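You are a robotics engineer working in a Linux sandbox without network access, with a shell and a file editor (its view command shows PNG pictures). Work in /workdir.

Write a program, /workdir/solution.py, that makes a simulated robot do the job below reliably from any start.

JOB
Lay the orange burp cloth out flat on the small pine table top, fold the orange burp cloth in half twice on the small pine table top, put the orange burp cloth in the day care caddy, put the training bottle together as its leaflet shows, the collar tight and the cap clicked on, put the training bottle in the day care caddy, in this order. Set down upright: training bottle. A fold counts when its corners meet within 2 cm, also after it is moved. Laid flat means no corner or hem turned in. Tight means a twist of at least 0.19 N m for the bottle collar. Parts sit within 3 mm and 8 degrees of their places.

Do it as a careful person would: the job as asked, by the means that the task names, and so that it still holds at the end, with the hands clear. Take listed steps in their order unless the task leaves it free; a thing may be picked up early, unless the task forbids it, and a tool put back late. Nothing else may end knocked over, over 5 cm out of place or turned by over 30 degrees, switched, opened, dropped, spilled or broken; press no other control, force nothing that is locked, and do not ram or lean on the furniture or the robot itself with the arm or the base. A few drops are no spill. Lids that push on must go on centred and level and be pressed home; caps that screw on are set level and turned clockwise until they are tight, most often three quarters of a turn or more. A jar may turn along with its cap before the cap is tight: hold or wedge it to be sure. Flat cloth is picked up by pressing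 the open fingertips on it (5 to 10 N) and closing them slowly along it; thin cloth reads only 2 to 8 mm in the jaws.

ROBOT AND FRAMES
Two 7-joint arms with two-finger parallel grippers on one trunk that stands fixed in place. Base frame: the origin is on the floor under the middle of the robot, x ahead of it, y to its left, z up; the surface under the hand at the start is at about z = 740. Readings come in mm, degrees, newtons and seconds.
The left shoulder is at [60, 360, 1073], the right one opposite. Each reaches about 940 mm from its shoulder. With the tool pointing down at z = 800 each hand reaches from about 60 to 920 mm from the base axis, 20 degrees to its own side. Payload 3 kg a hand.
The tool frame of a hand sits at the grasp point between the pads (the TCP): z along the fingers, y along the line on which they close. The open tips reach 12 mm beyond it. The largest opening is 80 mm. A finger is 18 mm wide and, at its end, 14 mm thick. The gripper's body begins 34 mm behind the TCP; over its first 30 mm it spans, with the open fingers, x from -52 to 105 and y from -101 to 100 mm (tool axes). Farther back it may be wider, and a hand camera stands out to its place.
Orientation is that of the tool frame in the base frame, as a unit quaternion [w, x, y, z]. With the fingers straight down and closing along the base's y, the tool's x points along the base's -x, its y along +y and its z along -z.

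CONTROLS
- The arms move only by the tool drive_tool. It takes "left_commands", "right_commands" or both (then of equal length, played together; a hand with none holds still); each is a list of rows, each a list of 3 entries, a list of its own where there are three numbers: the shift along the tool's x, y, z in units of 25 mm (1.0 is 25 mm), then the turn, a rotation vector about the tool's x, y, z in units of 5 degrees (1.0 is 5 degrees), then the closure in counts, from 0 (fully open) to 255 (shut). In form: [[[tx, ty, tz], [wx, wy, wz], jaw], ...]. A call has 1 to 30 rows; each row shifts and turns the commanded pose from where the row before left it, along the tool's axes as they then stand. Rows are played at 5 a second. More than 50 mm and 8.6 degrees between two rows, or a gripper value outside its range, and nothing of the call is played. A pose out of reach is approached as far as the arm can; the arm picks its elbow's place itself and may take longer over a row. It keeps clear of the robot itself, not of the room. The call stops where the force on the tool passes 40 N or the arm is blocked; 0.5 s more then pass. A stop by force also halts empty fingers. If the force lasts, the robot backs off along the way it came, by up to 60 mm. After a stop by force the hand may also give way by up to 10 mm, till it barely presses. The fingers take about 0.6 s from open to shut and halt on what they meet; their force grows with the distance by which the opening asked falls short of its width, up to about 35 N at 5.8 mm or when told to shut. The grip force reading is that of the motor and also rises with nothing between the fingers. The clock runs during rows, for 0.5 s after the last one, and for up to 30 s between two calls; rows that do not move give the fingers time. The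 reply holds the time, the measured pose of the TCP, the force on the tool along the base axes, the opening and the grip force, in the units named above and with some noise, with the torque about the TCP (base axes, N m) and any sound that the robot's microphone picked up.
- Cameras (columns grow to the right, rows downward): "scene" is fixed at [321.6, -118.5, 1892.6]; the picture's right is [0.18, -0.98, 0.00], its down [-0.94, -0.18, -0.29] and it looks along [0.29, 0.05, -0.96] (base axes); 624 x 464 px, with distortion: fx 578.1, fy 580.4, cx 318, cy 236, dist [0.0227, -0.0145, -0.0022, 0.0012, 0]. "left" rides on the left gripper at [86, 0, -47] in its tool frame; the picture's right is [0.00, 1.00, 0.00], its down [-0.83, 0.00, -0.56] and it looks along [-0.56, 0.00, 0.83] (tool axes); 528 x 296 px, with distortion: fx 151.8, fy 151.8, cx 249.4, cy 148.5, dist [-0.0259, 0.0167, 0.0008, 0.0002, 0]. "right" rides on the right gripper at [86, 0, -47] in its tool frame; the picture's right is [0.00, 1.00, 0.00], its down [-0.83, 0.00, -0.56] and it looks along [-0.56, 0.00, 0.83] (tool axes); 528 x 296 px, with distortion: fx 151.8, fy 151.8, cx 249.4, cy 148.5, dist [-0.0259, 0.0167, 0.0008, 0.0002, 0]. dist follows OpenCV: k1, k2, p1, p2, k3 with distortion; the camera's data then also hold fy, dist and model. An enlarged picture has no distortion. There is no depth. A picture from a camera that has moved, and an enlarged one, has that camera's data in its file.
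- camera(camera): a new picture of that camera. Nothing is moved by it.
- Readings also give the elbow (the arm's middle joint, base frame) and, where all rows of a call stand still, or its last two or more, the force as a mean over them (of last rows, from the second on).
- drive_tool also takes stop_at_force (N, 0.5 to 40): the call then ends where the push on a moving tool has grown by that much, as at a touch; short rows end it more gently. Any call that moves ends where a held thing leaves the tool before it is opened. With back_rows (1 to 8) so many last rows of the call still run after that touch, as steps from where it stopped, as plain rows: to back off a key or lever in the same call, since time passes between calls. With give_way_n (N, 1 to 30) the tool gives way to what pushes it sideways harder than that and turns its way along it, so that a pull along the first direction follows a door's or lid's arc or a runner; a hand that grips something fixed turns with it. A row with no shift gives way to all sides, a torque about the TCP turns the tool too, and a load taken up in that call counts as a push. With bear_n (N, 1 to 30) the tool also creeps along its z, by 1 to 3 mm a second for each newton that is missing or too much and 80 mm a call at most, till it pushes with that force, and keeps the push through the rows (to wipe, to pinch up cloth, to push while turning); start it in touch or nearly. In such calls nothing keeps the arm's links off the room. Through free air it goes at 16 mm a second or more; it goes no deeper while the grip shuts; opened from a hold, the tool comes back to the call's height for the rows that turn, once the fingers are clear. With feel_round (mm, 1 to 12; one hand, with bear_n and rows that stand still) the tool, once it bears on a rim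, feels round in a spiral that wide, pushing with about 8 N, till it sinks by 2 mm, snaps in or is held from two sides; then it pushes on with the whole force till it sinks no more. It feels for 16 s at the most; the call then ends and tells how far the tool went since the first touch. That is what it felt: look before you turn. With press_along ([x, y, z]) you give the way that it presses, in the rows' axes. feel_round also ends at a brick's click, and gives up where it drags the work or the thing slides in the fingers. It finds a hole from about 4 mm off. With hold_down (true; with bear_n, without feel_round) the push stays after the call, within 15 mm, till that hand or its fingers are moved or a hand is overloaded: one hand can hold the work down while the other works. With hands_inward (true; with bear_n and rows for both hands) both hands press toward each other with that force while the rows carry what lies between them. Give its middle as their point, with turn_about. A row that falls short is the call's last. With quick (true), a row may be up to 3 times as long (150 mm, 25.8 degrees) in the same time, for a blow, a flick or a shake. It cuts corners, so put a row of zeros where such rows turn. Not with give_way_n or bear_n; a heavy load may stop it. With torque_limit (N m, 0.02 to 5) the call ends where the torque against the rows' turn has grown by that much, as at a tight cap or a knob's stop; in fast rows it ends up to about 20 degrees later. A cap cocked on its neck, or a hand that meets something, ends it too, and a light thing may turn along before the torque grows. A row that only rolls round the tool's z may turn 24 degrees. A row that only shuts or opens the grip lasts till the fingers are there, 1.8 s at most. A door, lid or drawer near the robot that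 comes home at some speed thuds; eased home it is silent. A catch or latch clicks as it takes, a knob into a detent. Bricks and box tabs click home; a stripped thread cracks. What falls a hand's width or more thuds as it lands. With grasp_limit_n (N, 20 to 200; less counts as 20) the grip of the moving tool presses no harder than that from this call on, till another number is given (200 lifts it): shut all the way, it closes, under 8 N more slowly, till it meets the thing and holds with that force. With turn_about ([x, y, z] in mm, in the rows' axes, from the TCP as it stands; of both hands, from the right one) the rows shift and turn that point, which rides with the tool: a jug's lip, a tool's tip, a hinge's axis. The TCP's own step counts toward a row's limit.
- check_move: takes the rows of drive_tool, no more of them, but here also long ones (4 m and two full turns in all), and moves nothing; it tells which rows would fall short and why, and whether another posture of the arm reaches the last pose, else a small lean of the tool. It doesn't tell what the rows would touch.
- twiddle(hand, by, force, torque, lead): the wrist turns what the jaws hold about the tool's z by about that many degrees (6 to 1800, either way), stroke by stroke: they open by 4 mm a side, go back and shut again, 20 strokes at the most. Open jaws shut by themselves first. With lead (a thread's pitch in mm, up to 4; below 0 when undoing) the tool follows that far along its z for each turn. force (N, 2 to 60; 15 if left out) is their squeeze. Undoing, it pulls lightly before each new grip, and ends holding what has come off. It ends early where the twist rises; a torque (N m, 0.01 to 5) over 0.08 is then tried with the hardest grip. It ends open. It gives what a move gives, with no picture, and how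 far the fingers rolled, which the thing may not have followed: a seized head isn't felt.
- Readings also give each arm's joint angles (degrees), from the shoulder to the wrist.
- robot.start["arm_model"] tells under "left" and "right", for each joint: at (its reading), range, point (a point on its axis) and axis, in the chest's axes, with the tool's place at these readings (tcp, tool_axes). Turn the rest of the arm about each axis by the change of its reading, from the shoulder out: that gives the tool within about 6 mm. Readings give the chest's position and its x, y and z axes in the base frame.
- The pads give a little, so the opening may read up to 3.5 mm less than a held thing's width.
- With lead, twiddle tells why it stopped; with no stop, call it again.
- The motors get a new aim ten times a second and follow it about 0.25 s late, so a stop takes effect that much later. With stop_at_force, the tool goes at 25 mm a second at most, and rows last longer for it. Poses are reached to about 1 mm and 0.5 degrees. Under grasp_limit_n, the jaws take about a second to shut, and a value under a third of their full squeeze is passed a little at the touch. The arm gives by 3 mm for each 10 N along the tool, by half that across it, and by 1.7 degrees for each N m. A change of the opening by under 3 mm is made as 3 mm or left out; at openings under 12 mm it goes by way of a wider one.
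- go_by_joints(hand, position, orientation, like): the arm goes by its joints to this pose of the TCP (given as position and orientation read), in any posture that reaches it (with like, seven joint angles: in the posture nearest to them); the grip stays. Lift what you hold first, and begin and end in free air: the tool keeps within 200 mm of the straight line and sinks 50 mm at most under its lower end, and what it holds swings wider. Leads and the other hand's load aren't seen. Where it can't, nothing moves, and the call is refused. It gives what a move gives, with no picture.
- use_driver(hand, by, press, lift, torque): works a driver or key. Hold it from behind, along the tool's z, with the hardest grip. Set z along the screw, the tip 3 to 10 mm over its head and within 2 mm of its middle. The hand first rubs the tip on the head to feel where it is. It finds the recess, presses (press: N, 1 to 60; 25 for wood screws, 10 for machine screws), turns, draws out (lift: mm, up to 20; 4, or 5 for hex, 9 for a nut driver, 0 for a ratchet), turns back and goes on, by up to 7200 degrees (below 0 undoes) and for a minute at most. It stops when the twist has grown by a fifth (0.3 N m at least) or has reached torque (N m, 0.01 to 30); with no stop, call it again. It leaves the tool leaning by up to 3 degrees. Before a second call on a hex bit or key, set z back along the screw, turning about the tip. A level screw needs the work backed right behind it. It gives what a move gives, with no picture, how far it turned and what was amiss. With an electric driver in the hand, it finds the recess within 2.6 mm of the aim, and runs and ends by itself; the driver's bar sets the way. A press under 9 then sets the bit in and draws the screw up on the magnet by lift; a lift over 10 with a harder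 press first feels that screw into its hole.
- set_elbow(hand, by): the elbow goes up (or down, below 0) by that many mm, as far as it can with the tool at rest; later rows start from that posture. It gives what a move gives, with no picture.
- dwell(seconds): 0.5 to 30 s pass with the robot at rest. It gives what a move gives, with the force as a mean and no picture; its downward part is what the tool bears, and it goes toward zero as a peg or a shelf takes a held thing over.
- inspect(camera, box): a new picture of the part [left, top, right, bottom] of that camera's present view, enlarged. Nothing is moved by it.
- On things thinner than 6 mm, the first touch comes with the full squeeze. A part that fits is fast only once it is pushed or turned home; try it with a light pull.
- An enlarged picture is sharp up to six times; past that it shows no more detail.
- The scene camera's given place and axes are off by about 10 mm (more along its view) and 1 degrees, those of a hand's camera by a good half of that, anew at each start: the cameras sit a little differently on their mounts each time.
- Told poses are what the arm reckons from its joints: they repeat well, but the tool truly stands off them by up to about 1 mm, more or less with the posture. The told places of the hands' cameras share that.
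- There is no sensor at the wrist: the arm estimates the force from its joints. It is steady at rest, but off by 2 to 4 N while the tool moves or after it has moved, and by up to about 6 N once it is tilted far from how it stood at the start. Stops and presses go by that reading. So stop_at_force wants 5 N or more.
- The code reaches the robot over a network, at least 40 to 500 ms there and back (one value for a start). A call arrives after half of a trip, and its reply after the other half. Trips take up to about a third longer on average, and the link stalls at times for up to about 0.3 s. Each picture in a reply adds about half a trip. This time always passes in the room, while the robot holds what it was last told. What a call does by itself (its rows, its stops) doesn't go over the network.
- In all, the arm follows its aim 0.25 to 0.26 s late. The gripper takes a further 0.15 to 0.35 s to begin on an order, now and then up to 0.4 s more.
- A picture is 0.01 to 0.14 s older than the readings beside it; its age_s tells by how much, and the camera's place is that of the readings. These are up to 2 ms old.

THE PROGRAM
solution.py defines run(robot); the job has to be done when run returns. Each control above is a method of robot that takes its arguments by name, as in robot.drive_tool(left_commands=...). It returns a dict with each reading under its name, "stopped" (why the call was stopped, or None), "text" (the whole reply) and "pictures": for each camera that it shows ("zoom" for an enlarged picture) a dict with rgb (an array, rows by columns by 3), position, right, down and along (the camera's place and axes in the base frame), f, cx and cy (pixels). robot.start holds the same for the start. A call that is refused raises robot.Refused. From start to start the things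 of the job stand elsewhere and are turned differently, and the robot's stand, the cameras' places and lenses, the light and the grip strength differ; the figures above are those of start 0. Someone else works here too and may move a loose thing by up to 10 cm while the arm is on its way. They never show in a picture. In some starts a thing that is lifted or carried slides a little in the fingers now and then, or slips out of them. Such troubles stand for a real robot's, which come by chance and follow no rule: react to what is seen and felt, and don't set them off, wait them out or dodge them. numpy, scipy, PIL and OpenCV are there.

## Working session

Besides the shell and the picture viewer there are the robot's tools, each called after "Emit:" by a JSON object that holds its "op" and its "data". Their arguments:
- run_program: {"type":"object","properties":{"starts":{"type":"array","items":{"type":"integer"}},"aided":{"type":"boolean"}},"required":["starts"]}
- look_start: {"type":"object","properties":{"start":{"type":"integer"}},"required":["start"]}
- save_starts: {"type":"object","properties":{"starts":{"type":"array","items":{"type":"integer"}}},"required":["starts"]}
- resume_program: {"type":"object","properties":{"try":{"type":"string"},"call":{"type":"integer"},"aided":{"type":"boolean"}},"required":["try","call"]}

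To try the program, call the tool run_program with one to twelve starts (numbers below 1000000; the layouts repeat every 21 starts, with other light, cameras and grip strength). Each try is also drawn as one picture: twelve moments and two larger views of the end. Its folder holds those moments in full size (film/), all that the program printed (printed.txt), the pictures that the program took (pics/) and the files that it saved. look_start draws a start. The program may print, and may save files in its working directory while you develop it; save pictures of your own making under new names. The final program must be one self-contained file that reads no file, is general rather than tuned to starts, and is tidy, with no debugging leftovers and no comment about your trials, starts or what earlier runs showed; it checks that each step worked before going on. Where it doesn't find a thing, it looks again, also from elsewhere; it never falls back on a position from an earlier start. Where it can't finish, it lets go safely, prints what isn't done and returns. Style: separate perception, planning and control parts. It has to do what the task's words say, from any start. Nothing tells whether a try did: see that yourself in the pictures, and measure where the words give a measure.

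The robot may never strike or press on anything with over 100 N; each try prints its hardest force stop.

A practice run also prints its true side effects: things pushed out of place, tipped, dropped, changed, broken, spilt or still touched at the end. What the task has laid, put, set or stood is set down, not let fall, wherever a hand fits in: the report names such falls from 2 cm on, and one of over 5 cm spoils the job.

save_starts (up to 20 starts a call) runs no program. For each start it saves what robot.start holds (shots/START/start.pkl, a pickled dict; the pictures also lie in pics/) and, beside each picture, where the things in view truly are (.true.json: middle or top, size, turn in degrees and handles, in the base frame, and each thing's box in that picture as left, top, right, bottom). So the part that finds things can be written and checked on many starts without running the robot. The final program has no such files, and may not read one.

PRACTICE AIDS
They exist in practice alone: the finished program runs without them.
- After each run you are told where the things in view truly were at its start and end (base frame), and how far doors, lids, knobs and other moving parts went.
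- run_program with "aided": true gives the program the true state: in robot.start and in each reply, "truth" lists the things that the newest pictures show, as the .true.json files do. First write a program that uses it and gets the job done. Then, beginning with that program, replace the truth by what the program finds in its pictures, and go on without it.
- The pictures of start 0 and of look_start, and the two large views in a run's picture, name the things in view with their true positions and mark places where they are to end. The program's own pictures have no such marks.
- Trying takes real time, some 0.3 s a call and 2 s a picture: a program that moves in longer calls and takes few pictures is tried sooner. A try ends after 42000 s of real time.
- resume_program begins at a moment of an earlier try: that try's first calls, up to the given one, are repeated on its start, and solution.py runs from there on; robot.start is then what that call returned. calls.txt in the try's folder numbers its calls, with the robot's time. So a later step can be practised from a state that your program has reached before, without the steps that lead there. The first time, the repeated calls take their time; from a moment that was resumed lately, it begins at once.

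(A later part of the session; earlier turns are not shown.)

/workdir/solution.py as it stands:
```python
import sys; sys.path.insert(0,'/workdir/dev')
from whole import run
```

```bash
cd /workdir; cat src/10_base.py src/20_control.py src/50_planning.py
```

```text
"""Fold the burp cloth, assemble the training bottle and pack both into the day care caddy.

Millimetres, degrees and newtons in the base frame throughout. A hand's pose is the vector
(x, y, z, yaw, lean_x, lean_y): the fingers point down, are turned by yaw about the vertical,
and the wrist then leans toward (lean_x, lean_y) by that vector's length.
"""
from contextlib import suppress
from dataclasses import dataclass, replace
from functools import cached_property, partial
from itertools import combinations, islice, product, takewhile

import cv2
import numpy as np
from scipy import ndimage, optimize
from scipy.spatial.transform import Rotation

LEFT, RIGHT = "left", "right"
OTHER = {LEFT: RIGHT, RIGHT: LEFT}
TABLE_Z = 740.0
TIP = 12.0
FULL_OPENING = 80.0
SHOULDER = {LEFT: np.array([60.0, 360.0, 1073.0]), RIGHT: np.array([60.0, -360.0, 1073.0])}
CAMERA_ON_TOOL = np.array([86.0, 0.0, -47.0])
CAMERA_AXES = np.array([[0.0, 1.0, 0.0], [-0.827, 0.0, -0.562], [-0.562, 0.0, 0.827]])
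TCP_IN_CAMERA = np.array([0.0, 44.7, 87.2])
PADS_IN_CAMERA, PAD_SPACING = np.array([-0.3, 42.2, 85.9]), 87.6
BEYOND_FINGERS, WHOLE_PICTURE = 0.26, 2.0


class Trouble(Exception):
    """A step did not have its intended effect."""


class Dropped(Trouble):
    """What a hand held has slipped out of it."""


# ======================================================================================
# Geometry
# ======================================================================================

def unit(vector):
    return np.asarray(vector, float) / np.linalg.norm(vector)


def heading(angle):
    return np.array([np.cos(np.radians(angle)), np.sin(np.radians(angle))])


def bearing(vector):
    return np.degrees(np.arctan2(vector[1], vector[0]))


def wrap(angle, around=0.0, period=360.0):
    return (angle - around + period / 2) % period - period / 2 + around


def turned(points, angle):
    """Level points (..., 2) turned about the origin."""
    cos, sin = heading(angle)
    return np.asarray(points, float) @ np.array([[cos, sin], [-sin, cos]])


def pose(xy, z, yaw=0.0, lean=(0.0, 0.0)):
    return np.array([xy[0], xy[1], z, yaw, lean[0], lean[1]], float)


def shifted(start, dx=0.0, dy=0.0, dz=0.0):
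    return start + np.array([dx, dy, dz, 0.0, 0.0, 0.0])


def at_height(start, z):
    return shifted(start, dz=z - start[2])


def leaning(lean):
    return Rotation.from_rotvec([-lean[1], lean[0], 0.0], degrees=True).as_matrix()


def tool_axes(hand_pose):
    """The tool's x, y and z axes as columns."""
    turn = Rotation.from_euler("z", hand_pose[3], degrees=True).as_matrix()
    return leaning(hand_pose[4:6]) @ turn @ np.diag([-1.0, 1.0, -1.0])


def middle_yaw(hand, xy):
    """The middle of the wrist's range of turn when the hand is over xy."""
    return bearing(np.asarray(xy)[:2] - SHOULDER[hand][:2]) + (45.0 if hand == RIGHT else -45.0)


def pose_from_reading(hand, position, quaternion):
    axes = Rotation.from_quat(np.roll(quaternion, -1)).as_matrix()
    up = -axes[:, 2]
    lean = np.degrees(np.arctan2(np.hypot(up[0], up[1]), up[2])) * heading(bearing(up))
    yaw = bearing(-(leaning(lean).T @ axes)[:, 0])
    return pose(position, position[2], wrap(yaw, middle_yaw(hand, position)), lean)


def camera_over(target, distance, yaw, tilt):
    """The pose that puts the hand camera straight over target, the tool tilted to bring it into view."""
    result = pose(target, 0.0, yaw, tilt * heading(yaw))
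    result[:3] = np.asarray(target, float) + [0.0, 0.0, distance] - tool_axes(result) @ CAMERA_ON_TOOL
    return result


def tool_points(model, angles):
    """The TCP and a point on each of the tool's axes, in the chest's frame, at these joint angles."""
    points = np.vstack([model["tcp"], model["tcp"] + 100 * np.array(model["tool_axes"])])
    for angle, at, axis, point in reversed(list(zip(angles, model["at"], model["axis"], model["point"]))):
        points = Rotation.from_rotvec(np.multiply(axis, angle - at), degrees=True).apply(points - point) + point
    return points


def twisted_posture(model, angles, twist):
    """The joint angles that keep the tool in place and have the third joint as near to twist as they can."""
    low, high = np.transpose(model["range"])
    start = tool_points(model, angles)
    guess = np.clip(angles + (twist - angles[2]) * np.array([-1, 0, 1, 0, 0, 0, 0]), low + 3, high - 3)
    return optimize.least_squares(lambda trial: np.r_[(tool_points(model, trial) - start).ravel(), trial[2] - twist],
                                  guess, bounds=(low + 2, high - 2)).x.tolist()


# ======================================================================================
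# Control
# ======================================================================================

class Arms:
    """Drives the hands through poses and keeps the latest readings."""

    ROWS_PER_CALL = 30

    def __init__(self, robot):
        self.robot = robot
        self.readings = dict(robot.start)
        self.asked_opening = {LEFT: FULL_OPENING, RIGHT: FULL_OPENING}

    def pose(self, hand):
        return pose_from_reading(hand, self.readings[hand + "_position"], self.readings[hand + "_orientation"])

    def opening(self, hand):
        return self.readings[hand + "_width"]

    @staticmethod
    def command(shift, turn, opening):
        return [(np.asarray(shift) / 25).tolist(), (np.asarray(turn) / 5).tolist(),
                float(np.clip(255 * (1 - opening / FULL_OPENING), 0, 255))]

    def drive(self, steps, **options):
        """Plays steps, hand -> [(shift, turn, opening)] in the tool's axes; returns why it stopped, or None."""
        for first in range(0, len(next(iter(steps.values()))), self.ROWS_PER_CALL):
            commands = {}
            for hand, rows in steps.items():
                rows = rows[first:first + self.ROWS_PER_CALL]
                commands[hand + "_commands"] = [self.command(*row) for row in rows]
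                self.asked_opening[hand] = rows[-1][2]
            self.readings.update(self.robot.drive_tool(**commands, **options))
            if "left the tool" in (self.readings["stopped"] or ""):
                raise Dropped("something slipped out of a hand")
            if self.readings["stopped"]:
                return self.readings["stopped"]
        return None

    def steps_along(self, hand, track, openings=None):
        track = [self.pose(hand), *track]
        axes = [tool_axes(p) for p in track]
        return [(axes[i].T @ (track[i + 1][:3] - track[i][:3]),
                 Rotation.from_matrix(axes[i].T @ axes[i + 1]).as_rotvec(degrees=True),
                 self.asked_opening[hand] if openings is None else openings[i])
                for i in range(len(track) - 1)]

    def can_follow(self, hand, track):
        track = track[::-(1 + (len(track) - 1) // self.ROWS_PER_CALL)][::-1]
        rows = [self.command(*step) for step in self.steps_along(hand, track)]
        return "fall short" not in self.robot.check_move(**{hand + "_commands": rows})["text"]

    def follow(self, tracks, openings=None, **options):
        """Plays one row for each pose of the tracks, hand -> [pose]."""
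        return self.drive({hand: self.steps_along(hand, track, openings) for hand, track in tracks.items()}, **options)

    def try_move(self, ways, step=40.0, turn=8.0, rest=0, **options):
        """Moves the hands together along straight lines through their waypoints, hand -> [pose]."""
        tracks = {hand: [self.pose(hand)] for hand in ways}
        for goals in zip(*ways.values()):
            changes = [goal - track[-1] for goal, track in zip(goals, tracks.values())]
            count = int(np.ceil(max(max(np.linalg.norm(c[:3]) / step, (abs(c[3]) + np.hypot(*c[4:])) / turn, 1)
                                    for c in changes)))
            for change, track in zip(changes, tracks.values()):
                track.extend([track[-1] + change * i / count for i in range(1, count + 1)])
        return self.follow({hand: track[1:] + track[-1:] * rest for hand, track in tracks.items()}, **options)

    def is_at(self, goals, tolerance):
        misses = [self.pose(hand) - goal for hand, goal in goals.items()]
        return all(np.linalg.norm(miss[:3]) < tolerance and np.linalg.norm(miss[3:]) < tolerance + 1 for miss in misses)

    def move_together(self, goals, step=40.0, tolerance=3.0, **options):
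        """Moves the hands straight to their goals, hand -> pose; raises Trouble if they stay well short of them."""
        for attempt in range(3):
            damping = 0.4 if attempt and self.is_at(goals, 4.0) else 0.0
            ways = {hand: [goal + damping * (self.pose(hand) - goal)] for hand, goal in goals.items()}
            stopped = self.try_move(ways, step, **options)
            if self.is_at(goals, tolerance) or (stopped and "reach" not in stopped):
                break
        if not self.is_at(goals, 4.0):
            raise Trouble(f"a hand did not get where it was sent ({stopped or 'out of reach'})")

    def move(self, hand, goal, step=40.0, **options):
        self.move_together({hand: goal}, step, **options)

    def take_posture(self, hand, readings, like):
        """Goes to the pose of these readings in the posture nearest to like, if the arm can."""
        with suppress(self.robot.Refused):
            self.readings.update(self.robot.go_by_joints(hand=hand, position=readings[hand + "_position"],
                                                         orientation=readings[hand + "_orientation"], like=like))

    def straighten(self, hand, twist=-5.0):
        """Undoes, high in the air, the twist that the upper arm gathers and that swings the elbow out."""
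        angles = self.readings[hand + "_joint angles"]
        if self.pose(hand)[2] > 930 and abs(angles[2] - twist) > 8:
            self.take_posture(hand, self.readings, twisted_posture(self.robot.start["arm_model"][hand], angles, twist))

    def hold(self, hands, rows, **options):
        """Rows that stand still, e.g. to let a press build up."""
        return self.drive({h: [((0, 0, 0), (0, 0, 0), self.asked_opening[h])] * rows for h in hands}, **options)

    def set_opening(self, hands, opening, rows=1, **options):
        return self.drive({h: [((0, 0, 0), (0, 0, 0), opening)] * rows for h in hands}, **options)


# ======================================================================================
# Planning
# ======================================================================================

UPPER_ARM, FOREARM = 327.0, 393.0
NEAREST, FARTHEST, YAW_RANGE = 225.0, 700.0, 157.0
SAFE_Z, CROSSING_Z, HOVER_Z, ON_CLOTH_Z = 1090.0, 950.0, 850.0, 753.0
CARRY_HEIGHT, PINCH_BIAS = 14.0, 5.0
PITCHES = (0, 7, -7, 14, -14, 20, -20, 27, 34, 41)
REST = {LEFT: pose((400, 380), SAFE_Z, -90), RIGHT: pose((570, -320), SAFE_Z, 90)}


@dataclass(frozen=True)
class Grip:
    """How a part is held: the TCP's height over its base, its width there, and the opening before the hold."""
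    height: float
    width: float
    opening: float


GRIPS = {BOTTLE: Grip(92, 41.5, 66), BAND: Grip(23, 64, 80), RING: Grip(13.5, 59, 78), VENT: Grip(27, 22, 42),
         NIPPLE: Grip(37.3, 10.5, 40), COLLAR: Grip(22, 52.5, 72), CAP: Grip(28, 46, 66), WHOLE: Grip(124, 51, 72)}
FALLEN_GRIPS = {**GRIPS, BAND: Grip(9, 64, 80), VENT: Grip(11, 41, 60), NIPPLE: Grip(3, 41, 60),
                COLLAR: Grip(10, 52.5, 72), CAP: Grip(8, 51, 70)}
ANY_GRIP = Grip(26, 0, FULL_OPENING)
WRIST_BOX = np.array([[(-145, -145, -260), (145, 145, -150)]], float)


def hand_for(place):
    return LEFT if place[1] > 30 else RIGHT


def wrist_from_shoulder(hand, hand_pose):
    along = tool_axes(hand_pose)[:, 2]
    flange = hand_pose[:3] - 207 * along - SHOULDER[hand]
    return flange - 88 * unit(flange - (flange @ along) * along)


def stretch(hand, hand_pose):
    return np.linalg.norm(wrist_from_shoulder(hand, hand_pose))


def keeps_wrist_bent(hand, hand_pose):
    """Whether the tool stays well off the forearm's line, where the wrist would flip over."""
    wrist = wrist_from_shoulder(hand, hand_pose)
    length = np.linalg.norm(wrist)
    at_wrist = np.arccos(min((FOREARM ** 2 + length ** 2 - UPPER_ARM ** 2) / (2 * FOREARM * length), 1.0))
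    outward, aside = turned(hand_pose[4:], -bearing(hand_pose[:2] - SHOULDER[hand][:2]))
    bend = 78 - np.degrees(at_wrist - np.arcsin(wrist[2] / length)) + outward
    return bend > 4 or abs(aside) > max(20.0, -outward)


def in_reach(hand, *poses, nearest=NEAREST):
    return all(nearest <= stretch(hand, p) <= FARTHEST and abs(p[3] - middle_yaw(hand, p)) <= YAW_RANGE + 0.1
               for p in poses)


def is_easy(hand, hand_pose):
    return in_reach(hand, hand_pose) and keeps_wrist_bent(hand, hand_pose)


def within_yaw_range(hand, hand_pose):
    middle = middle_yaw(hand, hand_pose)
    return pose(hand_pose, hand_pose[2], np.clip(hand_pose[3], middle - YAW_RANGE, middle + YAW_RANGE), hand_pose[4:])


def plan_lookout(hand, camera_xy, distance, yaw, tilt):
    """The pose for a view from straight over camera_xy, or of the same spot from as near as the arm reaches."""
    outward = unit(np.asarray(camera_xy) - SHOULDER[hand][:2])
    for offset in np.outer(sorted(range(-400, 300, 10), key=abs), outward):
        squint = np.degrees(np.arctan(offset @ heading(yaw) / distance))
        goal = within_yaw_range(hand, camera_over([*(camera_xy + offset), TABLE_Z], distance, yaw, tilt + squint))
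        if NEAREST <= stretch(hand, goal) <= FARTHEST - 10:
            return goal
    raise Trouble("a place on the table is out of the cameras' reach")


def between(start, goal, step=25.0, turn=10.0):
    """Poses along the straight way from start to goal, without start."""
    change = goal - start
    count = int(np.ceil(max(np.linalg.norm(change[:3]) / step, (abs(change[3]) + np.hypot(*change[4:])) / turn, 1)))
    return [start + change * i / count for i in range(1, count + 1)]


def track_along(way, step=25.0, turn=10.0):
    return [way[0], *(p for a, b in zip(way, way[1:]) for p in between(a, b, step, turn))]


def hand_boxes(opening, load=None):
    """The hand, and a held part with room to sag, as boxes in the tool's axes: (low corner, high corner)."""
    half = opening / 2
    boxes = [((-9, -half - 14, -12), (9, half + 14, TIP)), ((-11, -half - 34, -34), (11, half + 34, -12)),
             ((-32, -101, -100), (32, 101, -34)), ((-52, -45, -100), (110, 45, -34)),
             ((-60, -60, -300), (60, 60, -100))]
    if load:
        boxes.append(((-load.span, -load.span, GRIPS[load].height - load.height),
                      (load.span, load.span, GRIPS[load].height + CARRY_HEIGHT)))
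    return np.array(boxes, float)


def clearance(points, poses, boxes):
    """The least distance between the obstacle points and the hand's boxes at any of the poses."""
    least = np.inf
    for hand_pose in poses:
        near = points[np.linalg.norm(points[:, :2] - hand_pose[:2], axis=1) < 220 + 2 * np.hypot(*hand_pose[4:])]
        local = ((near - hand_pose[:3]) @ tool_axes(hand_pose))[:, None]
< truncated lines 335-417 >
... reach."""
    inward = unit(SHOULDER[hand][:2] - hand_pose[:2])
    for _ in range(3):
        hand_pose = shifted(hand_pose, *(max(0.0, stretch(hand, hand_pose) - FARTHEST) * inward))
    return hand_pose


def plan_route(scene, hand, start, goal, boxes, without=()):
    """Waypoints up or down, across and on to goal: as low as is clear, if need be by the lane before the leaflet."""
    points, clear_x = scene.obstacles(without), scene.leaflet.low[0] - 130
    low, high = sorted((start[2], goal[2]))
    usual, top = np.clip(CROSSING_Z, low, high), max(high, SAFE_Z)
    for z in [*np.arange(usual, top, 20.0), top]:
        first, last = (drawn_in(hand, at_height(p, z)) for p in (start, goal))
        detour = [shifted(p, dx=min(0.0, clear_x - p[0])) for p in (first, last)]
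        for way in ([first, last], [first, *detour, last]):
            if clearance(points, track_along(way)[1:], boxes) > 10:
                return [*way, goal]
    return [first, last, goal]


def plan_low_carry(scene, hand, start, goal, boxes, load):
    """Waypoints that keep a held part just over the bare table as far as they can, so that a slip does little harm."""
    points, end = scene.obstacles([load]), at_height(goal, start[2])
    aside = heading(bearing(end - start) + 90.0)
    options = [(3 * np.linalg.norm((end - start)[:2]) - 50, [])]

    def is_clear(p):
        return in_reach(hand, p) and scene.table.distance(p[:2]) < -10 and clearance(points, [p], boxes) > 8

    for share, offset in product((0.5, 0.2, 0.8), range(-160, 161, 40)):
        corner = shifted(start + share * (end - start), *(offset * aside))
        first_leg = between(start, corner, 15.0)
        track = list(takewhile(is_clear, first_leg + between(corner, end, 15.0)))
        if track:
            way = [corner] * bool(offset and len(track) > len(first_leg)) + track[-1:]
            options.append((3 * np.linalg.norm((end - track[-1])[:2]) + 0.5 * abs(offset), way))
    return min(options, key=lambda option: option[0])[1]


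def gripping(place, z, yaw, pitch):
    """A pose whose wrist leans about the jaw axis only, so that an upright part stays upright at any yaw."""
    return pose(place, z, yaw, pitch * heading(yaw))


def plan_grasp(scene, hand, part, place, near_yaw, pitches=PITCHES, handles=None, grip=None):
    """The pose in which to take a part from place, or to leave it there, and its clearance; None if out of reach."""
    grip = grip or GRIPS[part]
    points, boxes, z, options = scene.obstacles([part]), hand_boxes(grip.opening), TABLE_Z + grip.height, []
    for pitch in pitches:
        for yaw in middle_yaw(hand, place) + np.arange(-150.0, 151.0, 10.0):
            grasp = gripping(place, z + 0.15 * abs(pitch), yaw, pitch)
            askew = 0.0 if handles is None else abs(wrap(yaw - handles, period=180.0))
            if askew <= 35 and in_reach(hand, grasp, shifted(grasp, dz=100)):
                room = clearance(points, [grasp, shifted(grasp, dz=40)], boxes)
                cost = (abs(pitch) + 0.02 * abs(yaw - near_yaw) + 0.1 * askew - 3 * min(room, 8) - min(room, 25)
                        + 25 * (not keeps_wrist_bent(hand, grasp)))
                options.append((cost, grasp, room))
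        if options and pitch == 0 and min(options, key=lambda option: option[0])[2] > 8:
            break
    return min(options, key=lambda option: option[0])[1:] if options else None


def backed_off(hand_pose, distance):
    return shifted(hand_pose, *(-distance * tool_axes(hand_pose)[:, 2]))


def plan_rolls(hand, part, lie, boxes):
    """Grips across a fallen part's axis, each with the pitch and height at which it then stands nearly upright."""
    waist = (GRIPS if lie.tilt < 30 else FALLEN_GRIPS)[part].height
    hold, body = lie.on_axis(waist), lie.circles(part).reshape(-1, 3)
    if part is WHOLE:
        body = np.vstack([body, *lie.circles(HANDLES, SEAT_Z[RING] - TABLE_Z)])
    heights = {left: Lie.resting(part, np.zeros(2), left, 0.0).on_axis(waist)[2] for left in range(0, 125, 5)}
    bearings, rolls = [lie.toward] if lie.tilt % 180 else range(0, 180, 30), []
    for toward, side, pitch in product(bearings, (1, -1), range(-70, 71, 5)):
        grip = backed_off(gripping(hold, hold[2], wrap(toward + 90 - 90 * side, middle_yaw(hand, hold)), pitch), 4.0)
        if is_easy(hand, grip) and is_over_table(grip, boxes) and clearance(body, [grip], boxes[2:]) > 3:
            options = [(2 * left + drop, pitch - side * (lie.tilt - left), z + drop)
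                       for (left, z), drop in product(heights.items(), (1, 7, 13)) if left <= lie.tilt]
            for cost, last, z in sorted(options):
                if is_over_table(backed_off(gripping(hold, z, 0.0, last), 4.0), boxes):
                    rolls.append((cost + 0.2 * max(abs(pitch), abs(last)), grip, last, z))
                    break
    return [roll[1:] for roll in sorted(rolls, key=lambda roll: roll[0])]


def plan_standing_up(scene, hand, part, lie):
    """Ways, best first, that take a fallen part, roll the wrist over in the air and let the part down on its foot."""
    points, boxes = scene.obstacles([part]), np.vstack([hand_boxes(FALLEN_GRIPS[part].opening), WRIST_BOX])
    places, room = free_places(scene, part)
    places = places[np.argsort(0.1 * np.linalg.norm(places - lie.foot[:2], axis=1) - np.minimum(room, 50))[:400:20]]
    for grip, pitch, z in plan_rolls(hand, part, lie, boxes):
        top = 20 + max(grip[2], TABLE_Z + np.linalg.norm(lie.circles(part) - grip[:3], axis=2).max())
        lifted = at_height(grip, top)
        taking = [pose(grip, CROSSING_Z, grip[3]), backed_off(grip, 70.0), grip, lifted]
        if first_clear(hand, [taking], points, boxes):
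            releases = (backed_off(gripping(place, z, grip[3] + turn, pitch), 4.0)
                        for place in places for turn in sorted(range(-300, 301, 30), key=abs))
            ways = ([lifted, pose(lifted, top, grip[3]), pose(p, top, p[3]), at_height(p, top), p,
                     backed_off(p, 70.0)] for p in releases if is_easy(hand, p))
            if leaving := first_clear(hand, ways, points, boxes):
                yield taking + leaving[1:]


def plan_circling(start):
    """Small sinking circles that ease a close-fitting ring over the bottle's mouth before it can tip and jam."""
    return [shifted(start, *(2.0 * heading(60.0 * row)), -3.0 - row / 8) for row in range(47)] + [shifted(start, dz=-9)]


def plan_flat_cloth(scene):
    """Where the cloth is to lie flat: square to the table, between the caddy, the leaflet and the front edge."""
    x = min(max(540.0, scene.front + 170), scene.leaflet.low[0] - CLOTH_SIZE[0] / 2 - 50)
    return Box(np.array([x, scene.caddy.high[1] + 42 + CLOTH_SIZE[1] / 2]), CLOTH_SIZE)


def cloth_zone_gap(scene, part, places):
    """How far a part at these places stays clear of all that the cloth and the hands sweep while folding."""
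    flat = plan_flat_cloth(scene)
    low, high = np.array([scene.front - 100, flat.low[1]]), flat.high + 14
    gap = Box((low + high) / 2, high - low).distance(places)
    if part is not BOTTLE:
        return gap - part.span - 4
    camera_lane = Box(np.array([flat.centre[0] + 20, flat.high[1]]), np.array([250.0, 190.0]))
    return np.minimum(gap - 85, camera_lane.distance(places) - part.span - 8)


def free_places(scene, part):
    """Places on the left hand's side, off the cloth's zone, with the room that a part would have there."""
    grid = Grid((scene.front + 45, -20), scene.table.high - [100, 35], 10.0)
    places = grid.xy.reshape(-1, 2)
    room = scene.leaflet.distance(places) - 110
    for other, place in scene.places.items():
        if other is not part:
            gap = other.span + part.span + 30 * (other is BOTTLE)
            room = np.minimum(room, np.linalg.norm(places - place, axis=1) - gap)
    distance = np.linalg.norm(places - SHOULDER[LEFT][:2], axis=1)
    usable = (distance > 315) & (distance < 760)
    if scene.cloth_on_table:
        usable &= cloth_zone_gap(scene, part, places) > 5
    return places[usable], room[usable]


def plan_parking(scene, part):
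    """A free place for a part, near to where it stands."""
    places, room = free_places(scene, part)
    way = np.linalg.norm(places - scene.places[part], axis=1)
    best = np.argmax(np.minimum(room, 40) - 0.04 * way)
    if room[best] < 5:
        raise Trouble(f"there is no room to set the {part.name} aside")
    return places[best]


def plan_bench(scene, part):
    """A place to work on a part: clear of everything, off the edge and within easy reach of both hands."""
    places, room = free_places(scene, part)
    wanted = np.array([np.clip(scene.front + 190, 460.0, 600.0), 0.0])
    return places[np.argmax(np.minimum(room, 70) - 0.2 * np.linalg.norm(places - wanted, axis=1))]


def plan_room(scene, part):
    """A free place to which the bottle can slide without passing a part that is beside it."""
    places, room = free_places(scene, BOTTLE)
    ways = places - scene.places[BOTTLE]
    blocked = ways @ (scene.places[part] - scene.places[BOTTLE]) > 0
    return places[np.argmax(np.minimum(room, 85) - 0.2 * np.linalg.norm(ways, axis=1) - 1000 * blocked)]


def plan_corner_pull(scene, hand, cloth, flat, index):
    """Where a hand's shut fingertips press on a corner and where they slide it; None if there is no room for that."""
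    side = 1 if hand == LEFT else -1
    ends = [(c[index], unit(c[(index + 2) % 4] - c[index])) for c in (cloth.corners, flat.corners)]
    aside, back = np.array([0.0, -side]), unit(SHOULDER[hand][:2] - cloth.corners[index])
    leans = [np.zeros(2)] + [angle * way for angle in (8, 16, 22) for way in (aside, back, unit(aside + back))]
    choices = sorted(product(range(28, 70, 4), leans, (90, 45, 135, 0, -45)),
                     key=lambda choice: 2 * choice[0] + np.linalg.norm(choice[1]) + 20 * (choice[2] < 0))
    ways = ([pose(corner + inset * inward, ON_CLOTH_Z + 0.15 * np.linalg.norm(lean), -side * yaw, lean)
             for corner, inward in ends] for inset, lean, yaw in choices)
    return first_clear(hand, ways, scene.obstacles(), hand_boxes(0.0))


def plan_spreading(scene, cloth, flat):
    """The next pull, hand -> way, on the diagonal that needs it most; by one hand if there is no room for two."""
    misses = np.linalg.norm(cloth.corners - flat.corners, axis=1)
    for right, left in sorted(((0, 2), (1, 3)), key=lambda pair: (
            np.linalg.norm(cloth.corners[pair[0]] - cloth.corners[pair[1]]) - misses[[*pair]].max())):
        ways = {hand: way for hand, index in ((LEFT, left), (RIGHT, right))
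                if (way := plan_corner_pull(scene, hand, cloth, flat, index))}
        wrists = [way[0][:3] - 200 * tool_axes(way[0])[:, 2] for way in ways.values()]
        if len(ways) == 2 and np.linalg.norm(wrists[0] - wrists[1]) > 270:
            return ways
        for hand, (start, goal) in ways.items():
            if (goal - start)[:2] @ unit(start[:2] - cloth.corners.mean(0)) > 25:
                return {hand: [start, goal]}
    raise Trouble("there is no room for the hands at the cloth's corners")


def plan_first_fold(scene, cloth):
    """For each hand, the pinch on the cloth's middle line, then the way that lays both halves down together."""
    middles = {RIGHT: cloth.corners[:2].mean(0), LEFT: cloth.corners[2:].mean(0)}
    across = unit(middles[LEFT] - middles[RIGHT])
    along, points, ways = turned(across, -90.0), scene.obstacles(), {}
    stations = ((0, 0), (0, 135), (-130, 135), (-130, 118), (-80, 98), (30, 30), (70, 11), (100, 19))
    for hand, outward in ((LEFT, across), (RIGHT, -across)):
        options = ([pose(middles[hand] + (ahead - PINCH_BIAS) * along - inset * outward, ON_CLOTH_Z + 0.15 * lean + up,
                         bearing(-outward), -lean * outward) for ahead, up in stations]
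                   for inset in (16, 24, 32) for lean in (0, 8, 16, 22))
        ways[hand] = first_clear(hand, options, points, hand_boxes(48.0))
        if ways[hand] is None:
            raise Trouble(f"there is no room for the {hand} hand at the cloth")
    return ways


def scooping(tip, roll, opening=0.0):
    """The pose, jaws along x and wrist leaning back by roll, that has the near finger's inner tip at tip."""
    result = pose(tip, tip[2], 90.0, (-roll, 0.0))
    result[:3] += tool_axes(result) @ [0.0, -opening / 2, -TIP]
    return result


def plan_scoop(front, y, roll):
    """Places for the near fingertip: down before the table, in under the overhanging hems, up onto the top."""
    depth = FULL_OPENING * np.sin(np.radians(roll)) - 5
    stations = ((-39, 80), (-39, 0), (-35, -0.55 * depth), (-23, -0.83 * depth), (-7, -depth), (-4, -5), (0, 4), (2, 5))
    return [np.array([front + ahead, y, TABLE_Z + up]) for ahead, up in stations]


def plan_edge_place(scene):
    """The y at which the cloth is scooped off the front edge: clear of the caddy and not too near the shoulder."""
    for y in np.arange(max(scene.caddy.high[1] + 135, -110.0), 0.0, 10.0):
        if stretch(RIGHT, scooping(plan_scoop(scene.front, y - 15, 25.0)[0], 25.0, FULL_OPENING)) > 215:
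            break
    return y


def plan_second_fold(held, goal):
    """The way on which the scooped hems roll over from the fingertips' place held to goal."""
    return [scooping(held + [15, 0, 31], 10), scooping(held + [60, 0, 52], -8), scooping(goal + [-200, 0, 55], -15),
            scooping(goal + [-120, 0, 75], -8), scooping(goal + [-40, 0, 60], 0), scooping(goal, 0)]


def plan_lifting(held):
    """The way that peels the cloth off the table by its scooped hems, till it hangs free."""
    return [scooping(held + [ahead, 0, rise], roll)
            for ahead, rise, roll in ((10, 50, 10), (60, 120, 0), (130, 175, 0), (150, 250, 0))]


def plan_laying_in(caddy, hanging):
    """The way that lays the cloth, which hangs that far from the fingertips, along the far half of the caddy."""
    first = CADDY_SIZE[0] / 2 - CADDY_WALL - 30
    last = first - hanging - 15
    stations = ((first, 254), (first, hanging + 8), (first - 25, hanging - 15), (last + 20, 46), (last, 14),
                (last - 18, 14), (last - 50, 14))
    return [pose(caddy.centre + turned([along, 16.0], caddy.yaw), CADDY_FLOOR_Z + up + TIP, 90 + caddy.yaw)
            for along, up in stations]


def plan_standing_in(caddy, cloth):
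    """The pose in which the right hand leaves the bottle in the caddy, between its near wall and the cloth."""
    wall = CADDY_WALL - CADDY_SIZE[0] / 2
    hems = turned(cloth.outline - caddy.centre, -caddy.yaw)[:, 0].min()
    place = caddy.centre + turned([np.clip((wall + hems) / 2, wall + 44, wall + 62), 0.0], caddy.yaw)
    for pitch in (0, 7, 14, 20):
        release = gripping(place, CADDY_FLOOR_Z + GRIPS[WHOLE].height + 0.15 * pitch, 0.0, pitch)
        if in_reach(RIGHT, release, shifted(release, dz=100)):
            break
    return release
```

```bash
cd /workdir; cat src/60_station.py; sed -n 88,115p src/50_planning.py
```

```text
# ======================================================================================
# The job: looking around and moving about
# ======================================================================================

class Station:
    """The robot at its table, with what it knows of the scene."""

    def __init__(self, robot):
        self.arms = Arms(robot)
        self.eyes = Eyes(robot, self.arms)
        self.scene = None
        self.load = {LEFT: None, RIGHT: None}

    def travel(self, hand, goal, opening=None):
        """Takes a hand to goal past everything on the table; slowly if it carries a part."""
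        load, start = self.load[hand], self.arms.pose(hand)
        step = 14.0 if load else 40.0
        boxes = hand_boxes(max(self.arms.opening(hand), opening or 0.0), load)
        route = []
        if load and start[2] < TABLE_Z + GRIPS[load].height + 2 * CARRY_HEIGHT:
            route = plan_low_carry(self.scene, hand, start, goal, boxes, load)
        route += plan_route(self.scene, hand, [start, *route][-1], goal, boxes, [load])
        if opening is not None:
            self.arms.asked_opening[hand] = opening
        for waypoint in route[:-1]:
            if not self.arms.is_at({hand: waypoint}, 3.0):
                if hand == RIGHT:
                    self.arms.straighten(RIGHT)
                self.arms.move(hand, waypoint, step=step)
        if hand == RIGHT:
            self.arms.straighten(RIGHT)
        self.arms.move(hand, goal, step=step)

    def rest(self, *hands):
        for hand in hands:
            if np.linalg.norm(self.arms.pose(hand) - REST[hand]) > 10:
                self.travel(hand, REST[hand])
                self.arms.straighten(hand)

    def look_down(self, hand, camera_xy, distance, yaw, tilt, *window):
        self.travel(hand, plan_lookout(hand, camera_xy, distance, yaw, tilt), FULL_OPENING)
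        return self.eyes.look(hand, *window)

    def calibrate(self):
        """Learns both hand cameras; returns the views taken for that."""
        hands, pictures = {LEFT: 210.0, RIGHT: -190.0}, {LEFT: [], RIGHT: []}
        self.arms.move_together({hand: pose(self.arms.pose(hand), SAFE_Z) for hand in hands})
        for yaw, tilt in ((0, 22), (-55, 22), (0, 0), (55, 22)):
            self.arms.move_together({hand: camera_over([470.0, y, TABLE_Z], 390.0, yaw, tilt)
                                     for hand, y in hands.items()}, rest=1)
            for hand in hands:
                pictures[hand].append(self.eyes.picture(hand))
        return [view for hand in hands for view in self.eyes.calibrate(hand, pictures[hand])]

    def survey(self):
        views = self.calibrate()
        self.arms.move(LEFT, REST[LEFT])
        table = self.search("table", find_table, views, [(540, -100), (400, 0)], 390.0, 15.0)
        x, y = max(table.low[0] + 130, 440.0), table.centre[1]
        leaflet = self.search("leaflet", lambda seen: find_leaflet(seen[-1:], table), [],
                              [(x, y), (x + 60, y + 60), (x, y - 80)], 390.0, 0.0)
        self.scene = Scene(table, Box(table.centre, np.zeros(2)), leaflet, {})
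        self.locate_caddy()
        self.rest(RIGHT)
        self.locate_parts(PARTS)

    def search(self, name, finder, views, lookouts, distance, tilt):
        """Runs finder on the views at hand, then with more that the right hand takes from high up."""
        for lookout in [None] * bool(views) + lookouts:
            if lookout is not None:
                self.arms.try_move({RIGHT: [camera_over([*lookout, TABLE_Z], distance, 0.0, tilt)]}, rest=1)
                views = views + [self.eyes.look(RIGHT)]
            found = finder(views)
            if found is not None:
                return found
        raise Trouble(f"the {name} was not found")

    def locate_caddy(self):
        table = self.scene.table
        for along, across in ((200, 170), (140, 260), (260, 240)):
            view = self.look_down(RIGHT, np.maximum(table.low + [along, across], [480, -420]), 390.0, 0.0, 22.0)
            caddy = find_caddy([view], table)
            if caddy is not None:
                self.scene.caddy = caddy
                return
        raise Trouble("the caddy was not found")

    def look_into_caddy(self):
        """The cloth as it lies in the caddy."""
        caddy = self.scene.caddy
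        for along in (0.3, 0.0, 0.5):
            view = self.look_down(RIGHT, caddy.point(along, 0), 300.0, 90.0, 22.0, caddy.centre, CADDY_SIZE / 2 + 10)
            cloth = find_cloth(view, caddy.centre, CADDY_SIZE / 2 + 10, {}, CADDY_FLOOR_Z + 6)
            if cloth is not None and caddy.distance(cloth.outline).max() < 0:
                return cloth
        raise Trouble("the cloth does not lie in the caddy")

    def look_across(self, lookouts, distance, half, target=None):
        """Views from over the lookouts, each by the hand on that side, of a target or of what lies under them."""
        views = []
        for lookout in lookouts:
            hand = hand_for(lookout)
            self.rest(OTHER[hand])
            views.append(self.look_down(hand, lookout, distance, REST[hand][3], 20.0,
                                        lookout if target is None else target, half, (TABLE_Z, TABLE_Z + 30)))
        self.rest(RIGHT)
        return views

    def scan_table(self, *first):
        """Views from any lookouts that are to come first, then of the table's left part from other sides each time."""
        offsets = (((170, -170), (340, -170)), ((120, -20), (400, -40)), ((150, -450), (300, -450)))
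        for lookouts in (*first, *(self.scene.table.corners[3] + offsets)):
            yield self.look_across(lookouts, 400.0, np.array([280, 240]))

    def locate_parts(self, parts):
        """Finds upright parts on the table."""
        missing = list(parts)
        for views in self.scan_table():
            missing = [part for part in missing if not self.note_part(views, part, *self.scene.parts_area, 0.3)]
            if not missing:
                return
        raise Trouble(f"the {missing[0].name} was not found standing on the table")

    def find_fallen(self, part):
        """Looks for a part that is not where it was and notes its place; returns how it lies, or None if it stands."""
        marks = [(BELLY, TABLE_Z), (CAP, SEAT_Z[CAP])] if part is WHOLE else [(part, TABLE_Z)]
        table, lost_at = self.scene.table, self.scene.places[part]
        grid = Grid(*((table.low, table.high) if part is WHOLE else self.scene.parts_area), 4.0)
        allowed = partial(self.scene.could_stand, part)
        preference = allowed(grid.xy) * 500 / (500 + np.linalg.norm(grid.xy - lost_at, axis=2))
        for overview in self.scan_table([lost_at]):
            for _ in range(2):
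                near, strength = find_patch(overview, marks[-1][0].colour, grid, preference)
                if strength < 0.1:
                    break
                lookouts = near + [(0, 0), (140 if near[0] < 480 else -140, 0), (-20, 90)]
                views = self.look_across(lookouts, 330.0, 35 + 0.8 * part.height, near)
                if self.note_part(views, part, near - 60, near + 61, 0.65):
                    return None
                lie, match = find_lie(views, part, marks, near, allowed)
                if match > 0.2 and (lie.tilt > 5 or lie.foot[2] > TABLE_Z + 10):
                    self.scene.places[part] = lie.on_axis(part.height / 2)[:2]
                    return lie
                if self.note_part(views, part, near - 60, near + 61, 0.3):
                    return None
                preference[np.linalg.norm(grid.xy - near, axis=2) < 50] = 0
        raise Trouble(f"the {part.name} was not found on the table")

    def note_part(self, views, part, low, high, least):
        """Notes where a part stands if the views show it well enough between these corners; returns whether they do."""
        scene, marks = self.scene, self.scene.marks(part)
        place, score = find_upright(views, marks, low, high, allowed=partial(scene.could_stand, part))
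        against_white = part is BOTTLE and place[1] > scene.table.high[1] - 50
        if score < (0.6 * least if against_white or marks[0][0] is not part else least):
            return False
        scene.places[part] = place
        if scene.ring_z(part):
            scene.handles = find_handles(views, place, scene.ring_z(part))
        return True

    def sight(self, hand, part):
        """Looks at a part's place from where the hand is; returns whether it stands there, and notes just where."""
        place = self.scene.places[part]
        view = self.eyes.look(hand, place, 62.0, (TABLE_Z, TABLE_Z + part.height))
        return self.note_part([view], part, place - 20, place + 21, 0.3)

    def touch_down(self, hand, lowest, force=5.0, step=1.5):
        """Lowers a hand till it touches something or its TCP is at lowest; returns whether it touched."""
        goal = at_height(self.arms.pose(hand), lowest)
        return self.arms.try_move({hand: [goal]}, step=step, stop_at_force=force) is not None

    def lift(self, hands, by, step=30.0):
        """Takes the push off slowly, then goes straight up."""
        poses = {hand: self.arms.pose(hand) for hand in hands}
        self.arms.try_move({hand: [shifted(p, dz=10)] for hand, p in poses.items()}, step=5.0)
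        self.arms.try_move({hand: [shifted(p, dz=by)] for hand, p in poses.items()}, step=step)

    def lift_to(self, hand, z):
        self.lift([hand], max(10.0, z - self.arms.pose(hand)[2]))

    def let_go(self):
        """Sets down whatever the hands hold and takes them clear."""
        for hand in (LEFT, RIGHT):
            with suppress(Trouble):
                if self.arms.asked_opening[hand] == 0 and self.arms.opening(hand) > 0.6:
                    self.touch_down(hand, TABLE_Z + TIP + 5, force=6.0, step=5.0)
                    self.arms.set_opening([hand], min(self.arms.opening(hand) + 20, FULL_OPENING))
            with suppress(Trouble):
                self.load[hand] = None
                self.lift_to(hand, 980.0)
                if self.scene:
                    self.rest(hand)
    return [way[0], *(p for a, b in zip(way, way[1:]) for p in between(a, b, step, turn))]


def hand_boxes(opening, load=None):
    """The hand, and a held part with room to sag, as boxes in the tool's axes: (low corner, high corner)."""
    half = opening / 2
    boxes = [((-9, -half - 14, -12), (9, half + 14, TIP)), ((-11, -half - 34, -34), (11, half + 34, -12)),
             ((-32, -101, -100), (32, 101, -34)), ((-52, -45, -100), (110, 45, -34)),
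             ((-60, -60, -300), (60, 60, -100))]
    if load:
        boxes.append(((-load.span, -load.span, GRIPS[load].height - load.height),
                      (load.span, load.span, GRIPS[load].height + CARRY_HEIGHT)))
    return np.array(boxes, float)


def clearance(points, poses, boxes):
    """The least distance between the obstacle points and the hand's boxes at any of the poses."""
    least = np.inf
    for hand_pose in poses:
        near = points[np.linalg.norm(points[:, :2] - hand_pose[:2], axis=1) < 220 + 2 * np.hypot(*hand_pose[4:])]
        local = ((near - hand_pose[:3]) @ tool_axes(hand_pose))[:, None]
        gaps = np.maximum(np.maximum(boxes[:, 0] - local, local - boxes[:, 1]), 0)
        least = min(least, np.linalg.norm(gaps, axis=2).min(initial=np.inf))
    return least


def is_over_table(hand_pose, boxes):
    up = tool_axes(hand_pose)[2]
```

```bash
cd /workdir; ls; ls runs 2>/dev/null | tail -5; cat dev/pic_at.py; cat dev/use.sh; cat dev/whole.py
```

```text
data
dev
pics
runs
shots
solution.py
src
start0
view
168_start298
168_start299
168_start300
168_start304
168_start305
"""pic_at.py RUN out cols scale n1 n2 ...: montage of the pictures taken at these call numbers (or 'C:from,to' = the cloth looks)"""
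import sys,glob,re,os
sys.path.insert(0,'/workdir/dev'); from mont import mont
d='/workdir/runs/'+sys.argv[1]; calls=[l.split() for l in open(d+'/calls.log') if not l.startswith('#')]
ns=[int(c[0]) for c in calls if c[2] in('camera','inspect')]
files=sorted(f for f in glob.glob(d+'/pics/*.png') if not os.path.basename(f).startswith('000'))
assert len(ns)==len(files),(len(ns),len(files))
M=dict(zip(ns,files)); want=[]
for a in sys.argv[5:]:
    if a.startswith('C:'):
        lo,hi=map(int,a[2:].split(',')); want+=[int(l.split()[0]) for l in open(d+'/steps.log') if 'find_cloth' in l and lo<=int(l.split()[0])<=hi]
    else: want.append(int(a))
mont([M[n] for n in want],'/workdir/view/'+sys.argv[2],int(sys.argv[3]),float(sys.argv[4])); print(want)
#!/bin/bash
# use.sh NAME: point solution.py at a dev module; use.sh final: build the self-contained file
if [ "$1" = final ]; then cat /workdir/src/*.py > /workdir/solution.py; else printf "import sys; sys.path.insert(0,'/workdir/dev')\nfrom $1 import run\n" > /workdir/solution.py; fi
from wrap import *
import wrap
def keeping(cls,name,tag):
    fn=getattr(cls,name)
    def w(s,*a,**k):
        r=fn(s,*a,**k); keep(s.station,tag if not a else a[0].name.split()[-1]); return r
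    setattr(cls,name,w)
def hooks():
    for c,n,t in((BottleWork,'clear_cloth_zone','cleared'),(ClothWork,'lay_flat','flat'),(ClothWork,'fold_once','fold1'),(ClothWork,'fold_again','fold2'),(ClothWork,'pack','packed'),(BottleWork,'fit',''),(BottleWork,'assemble','assembled')): keeping(c,n,t)
def run(robot):
    R=setup(robot); hooks(); K.run(R)
```

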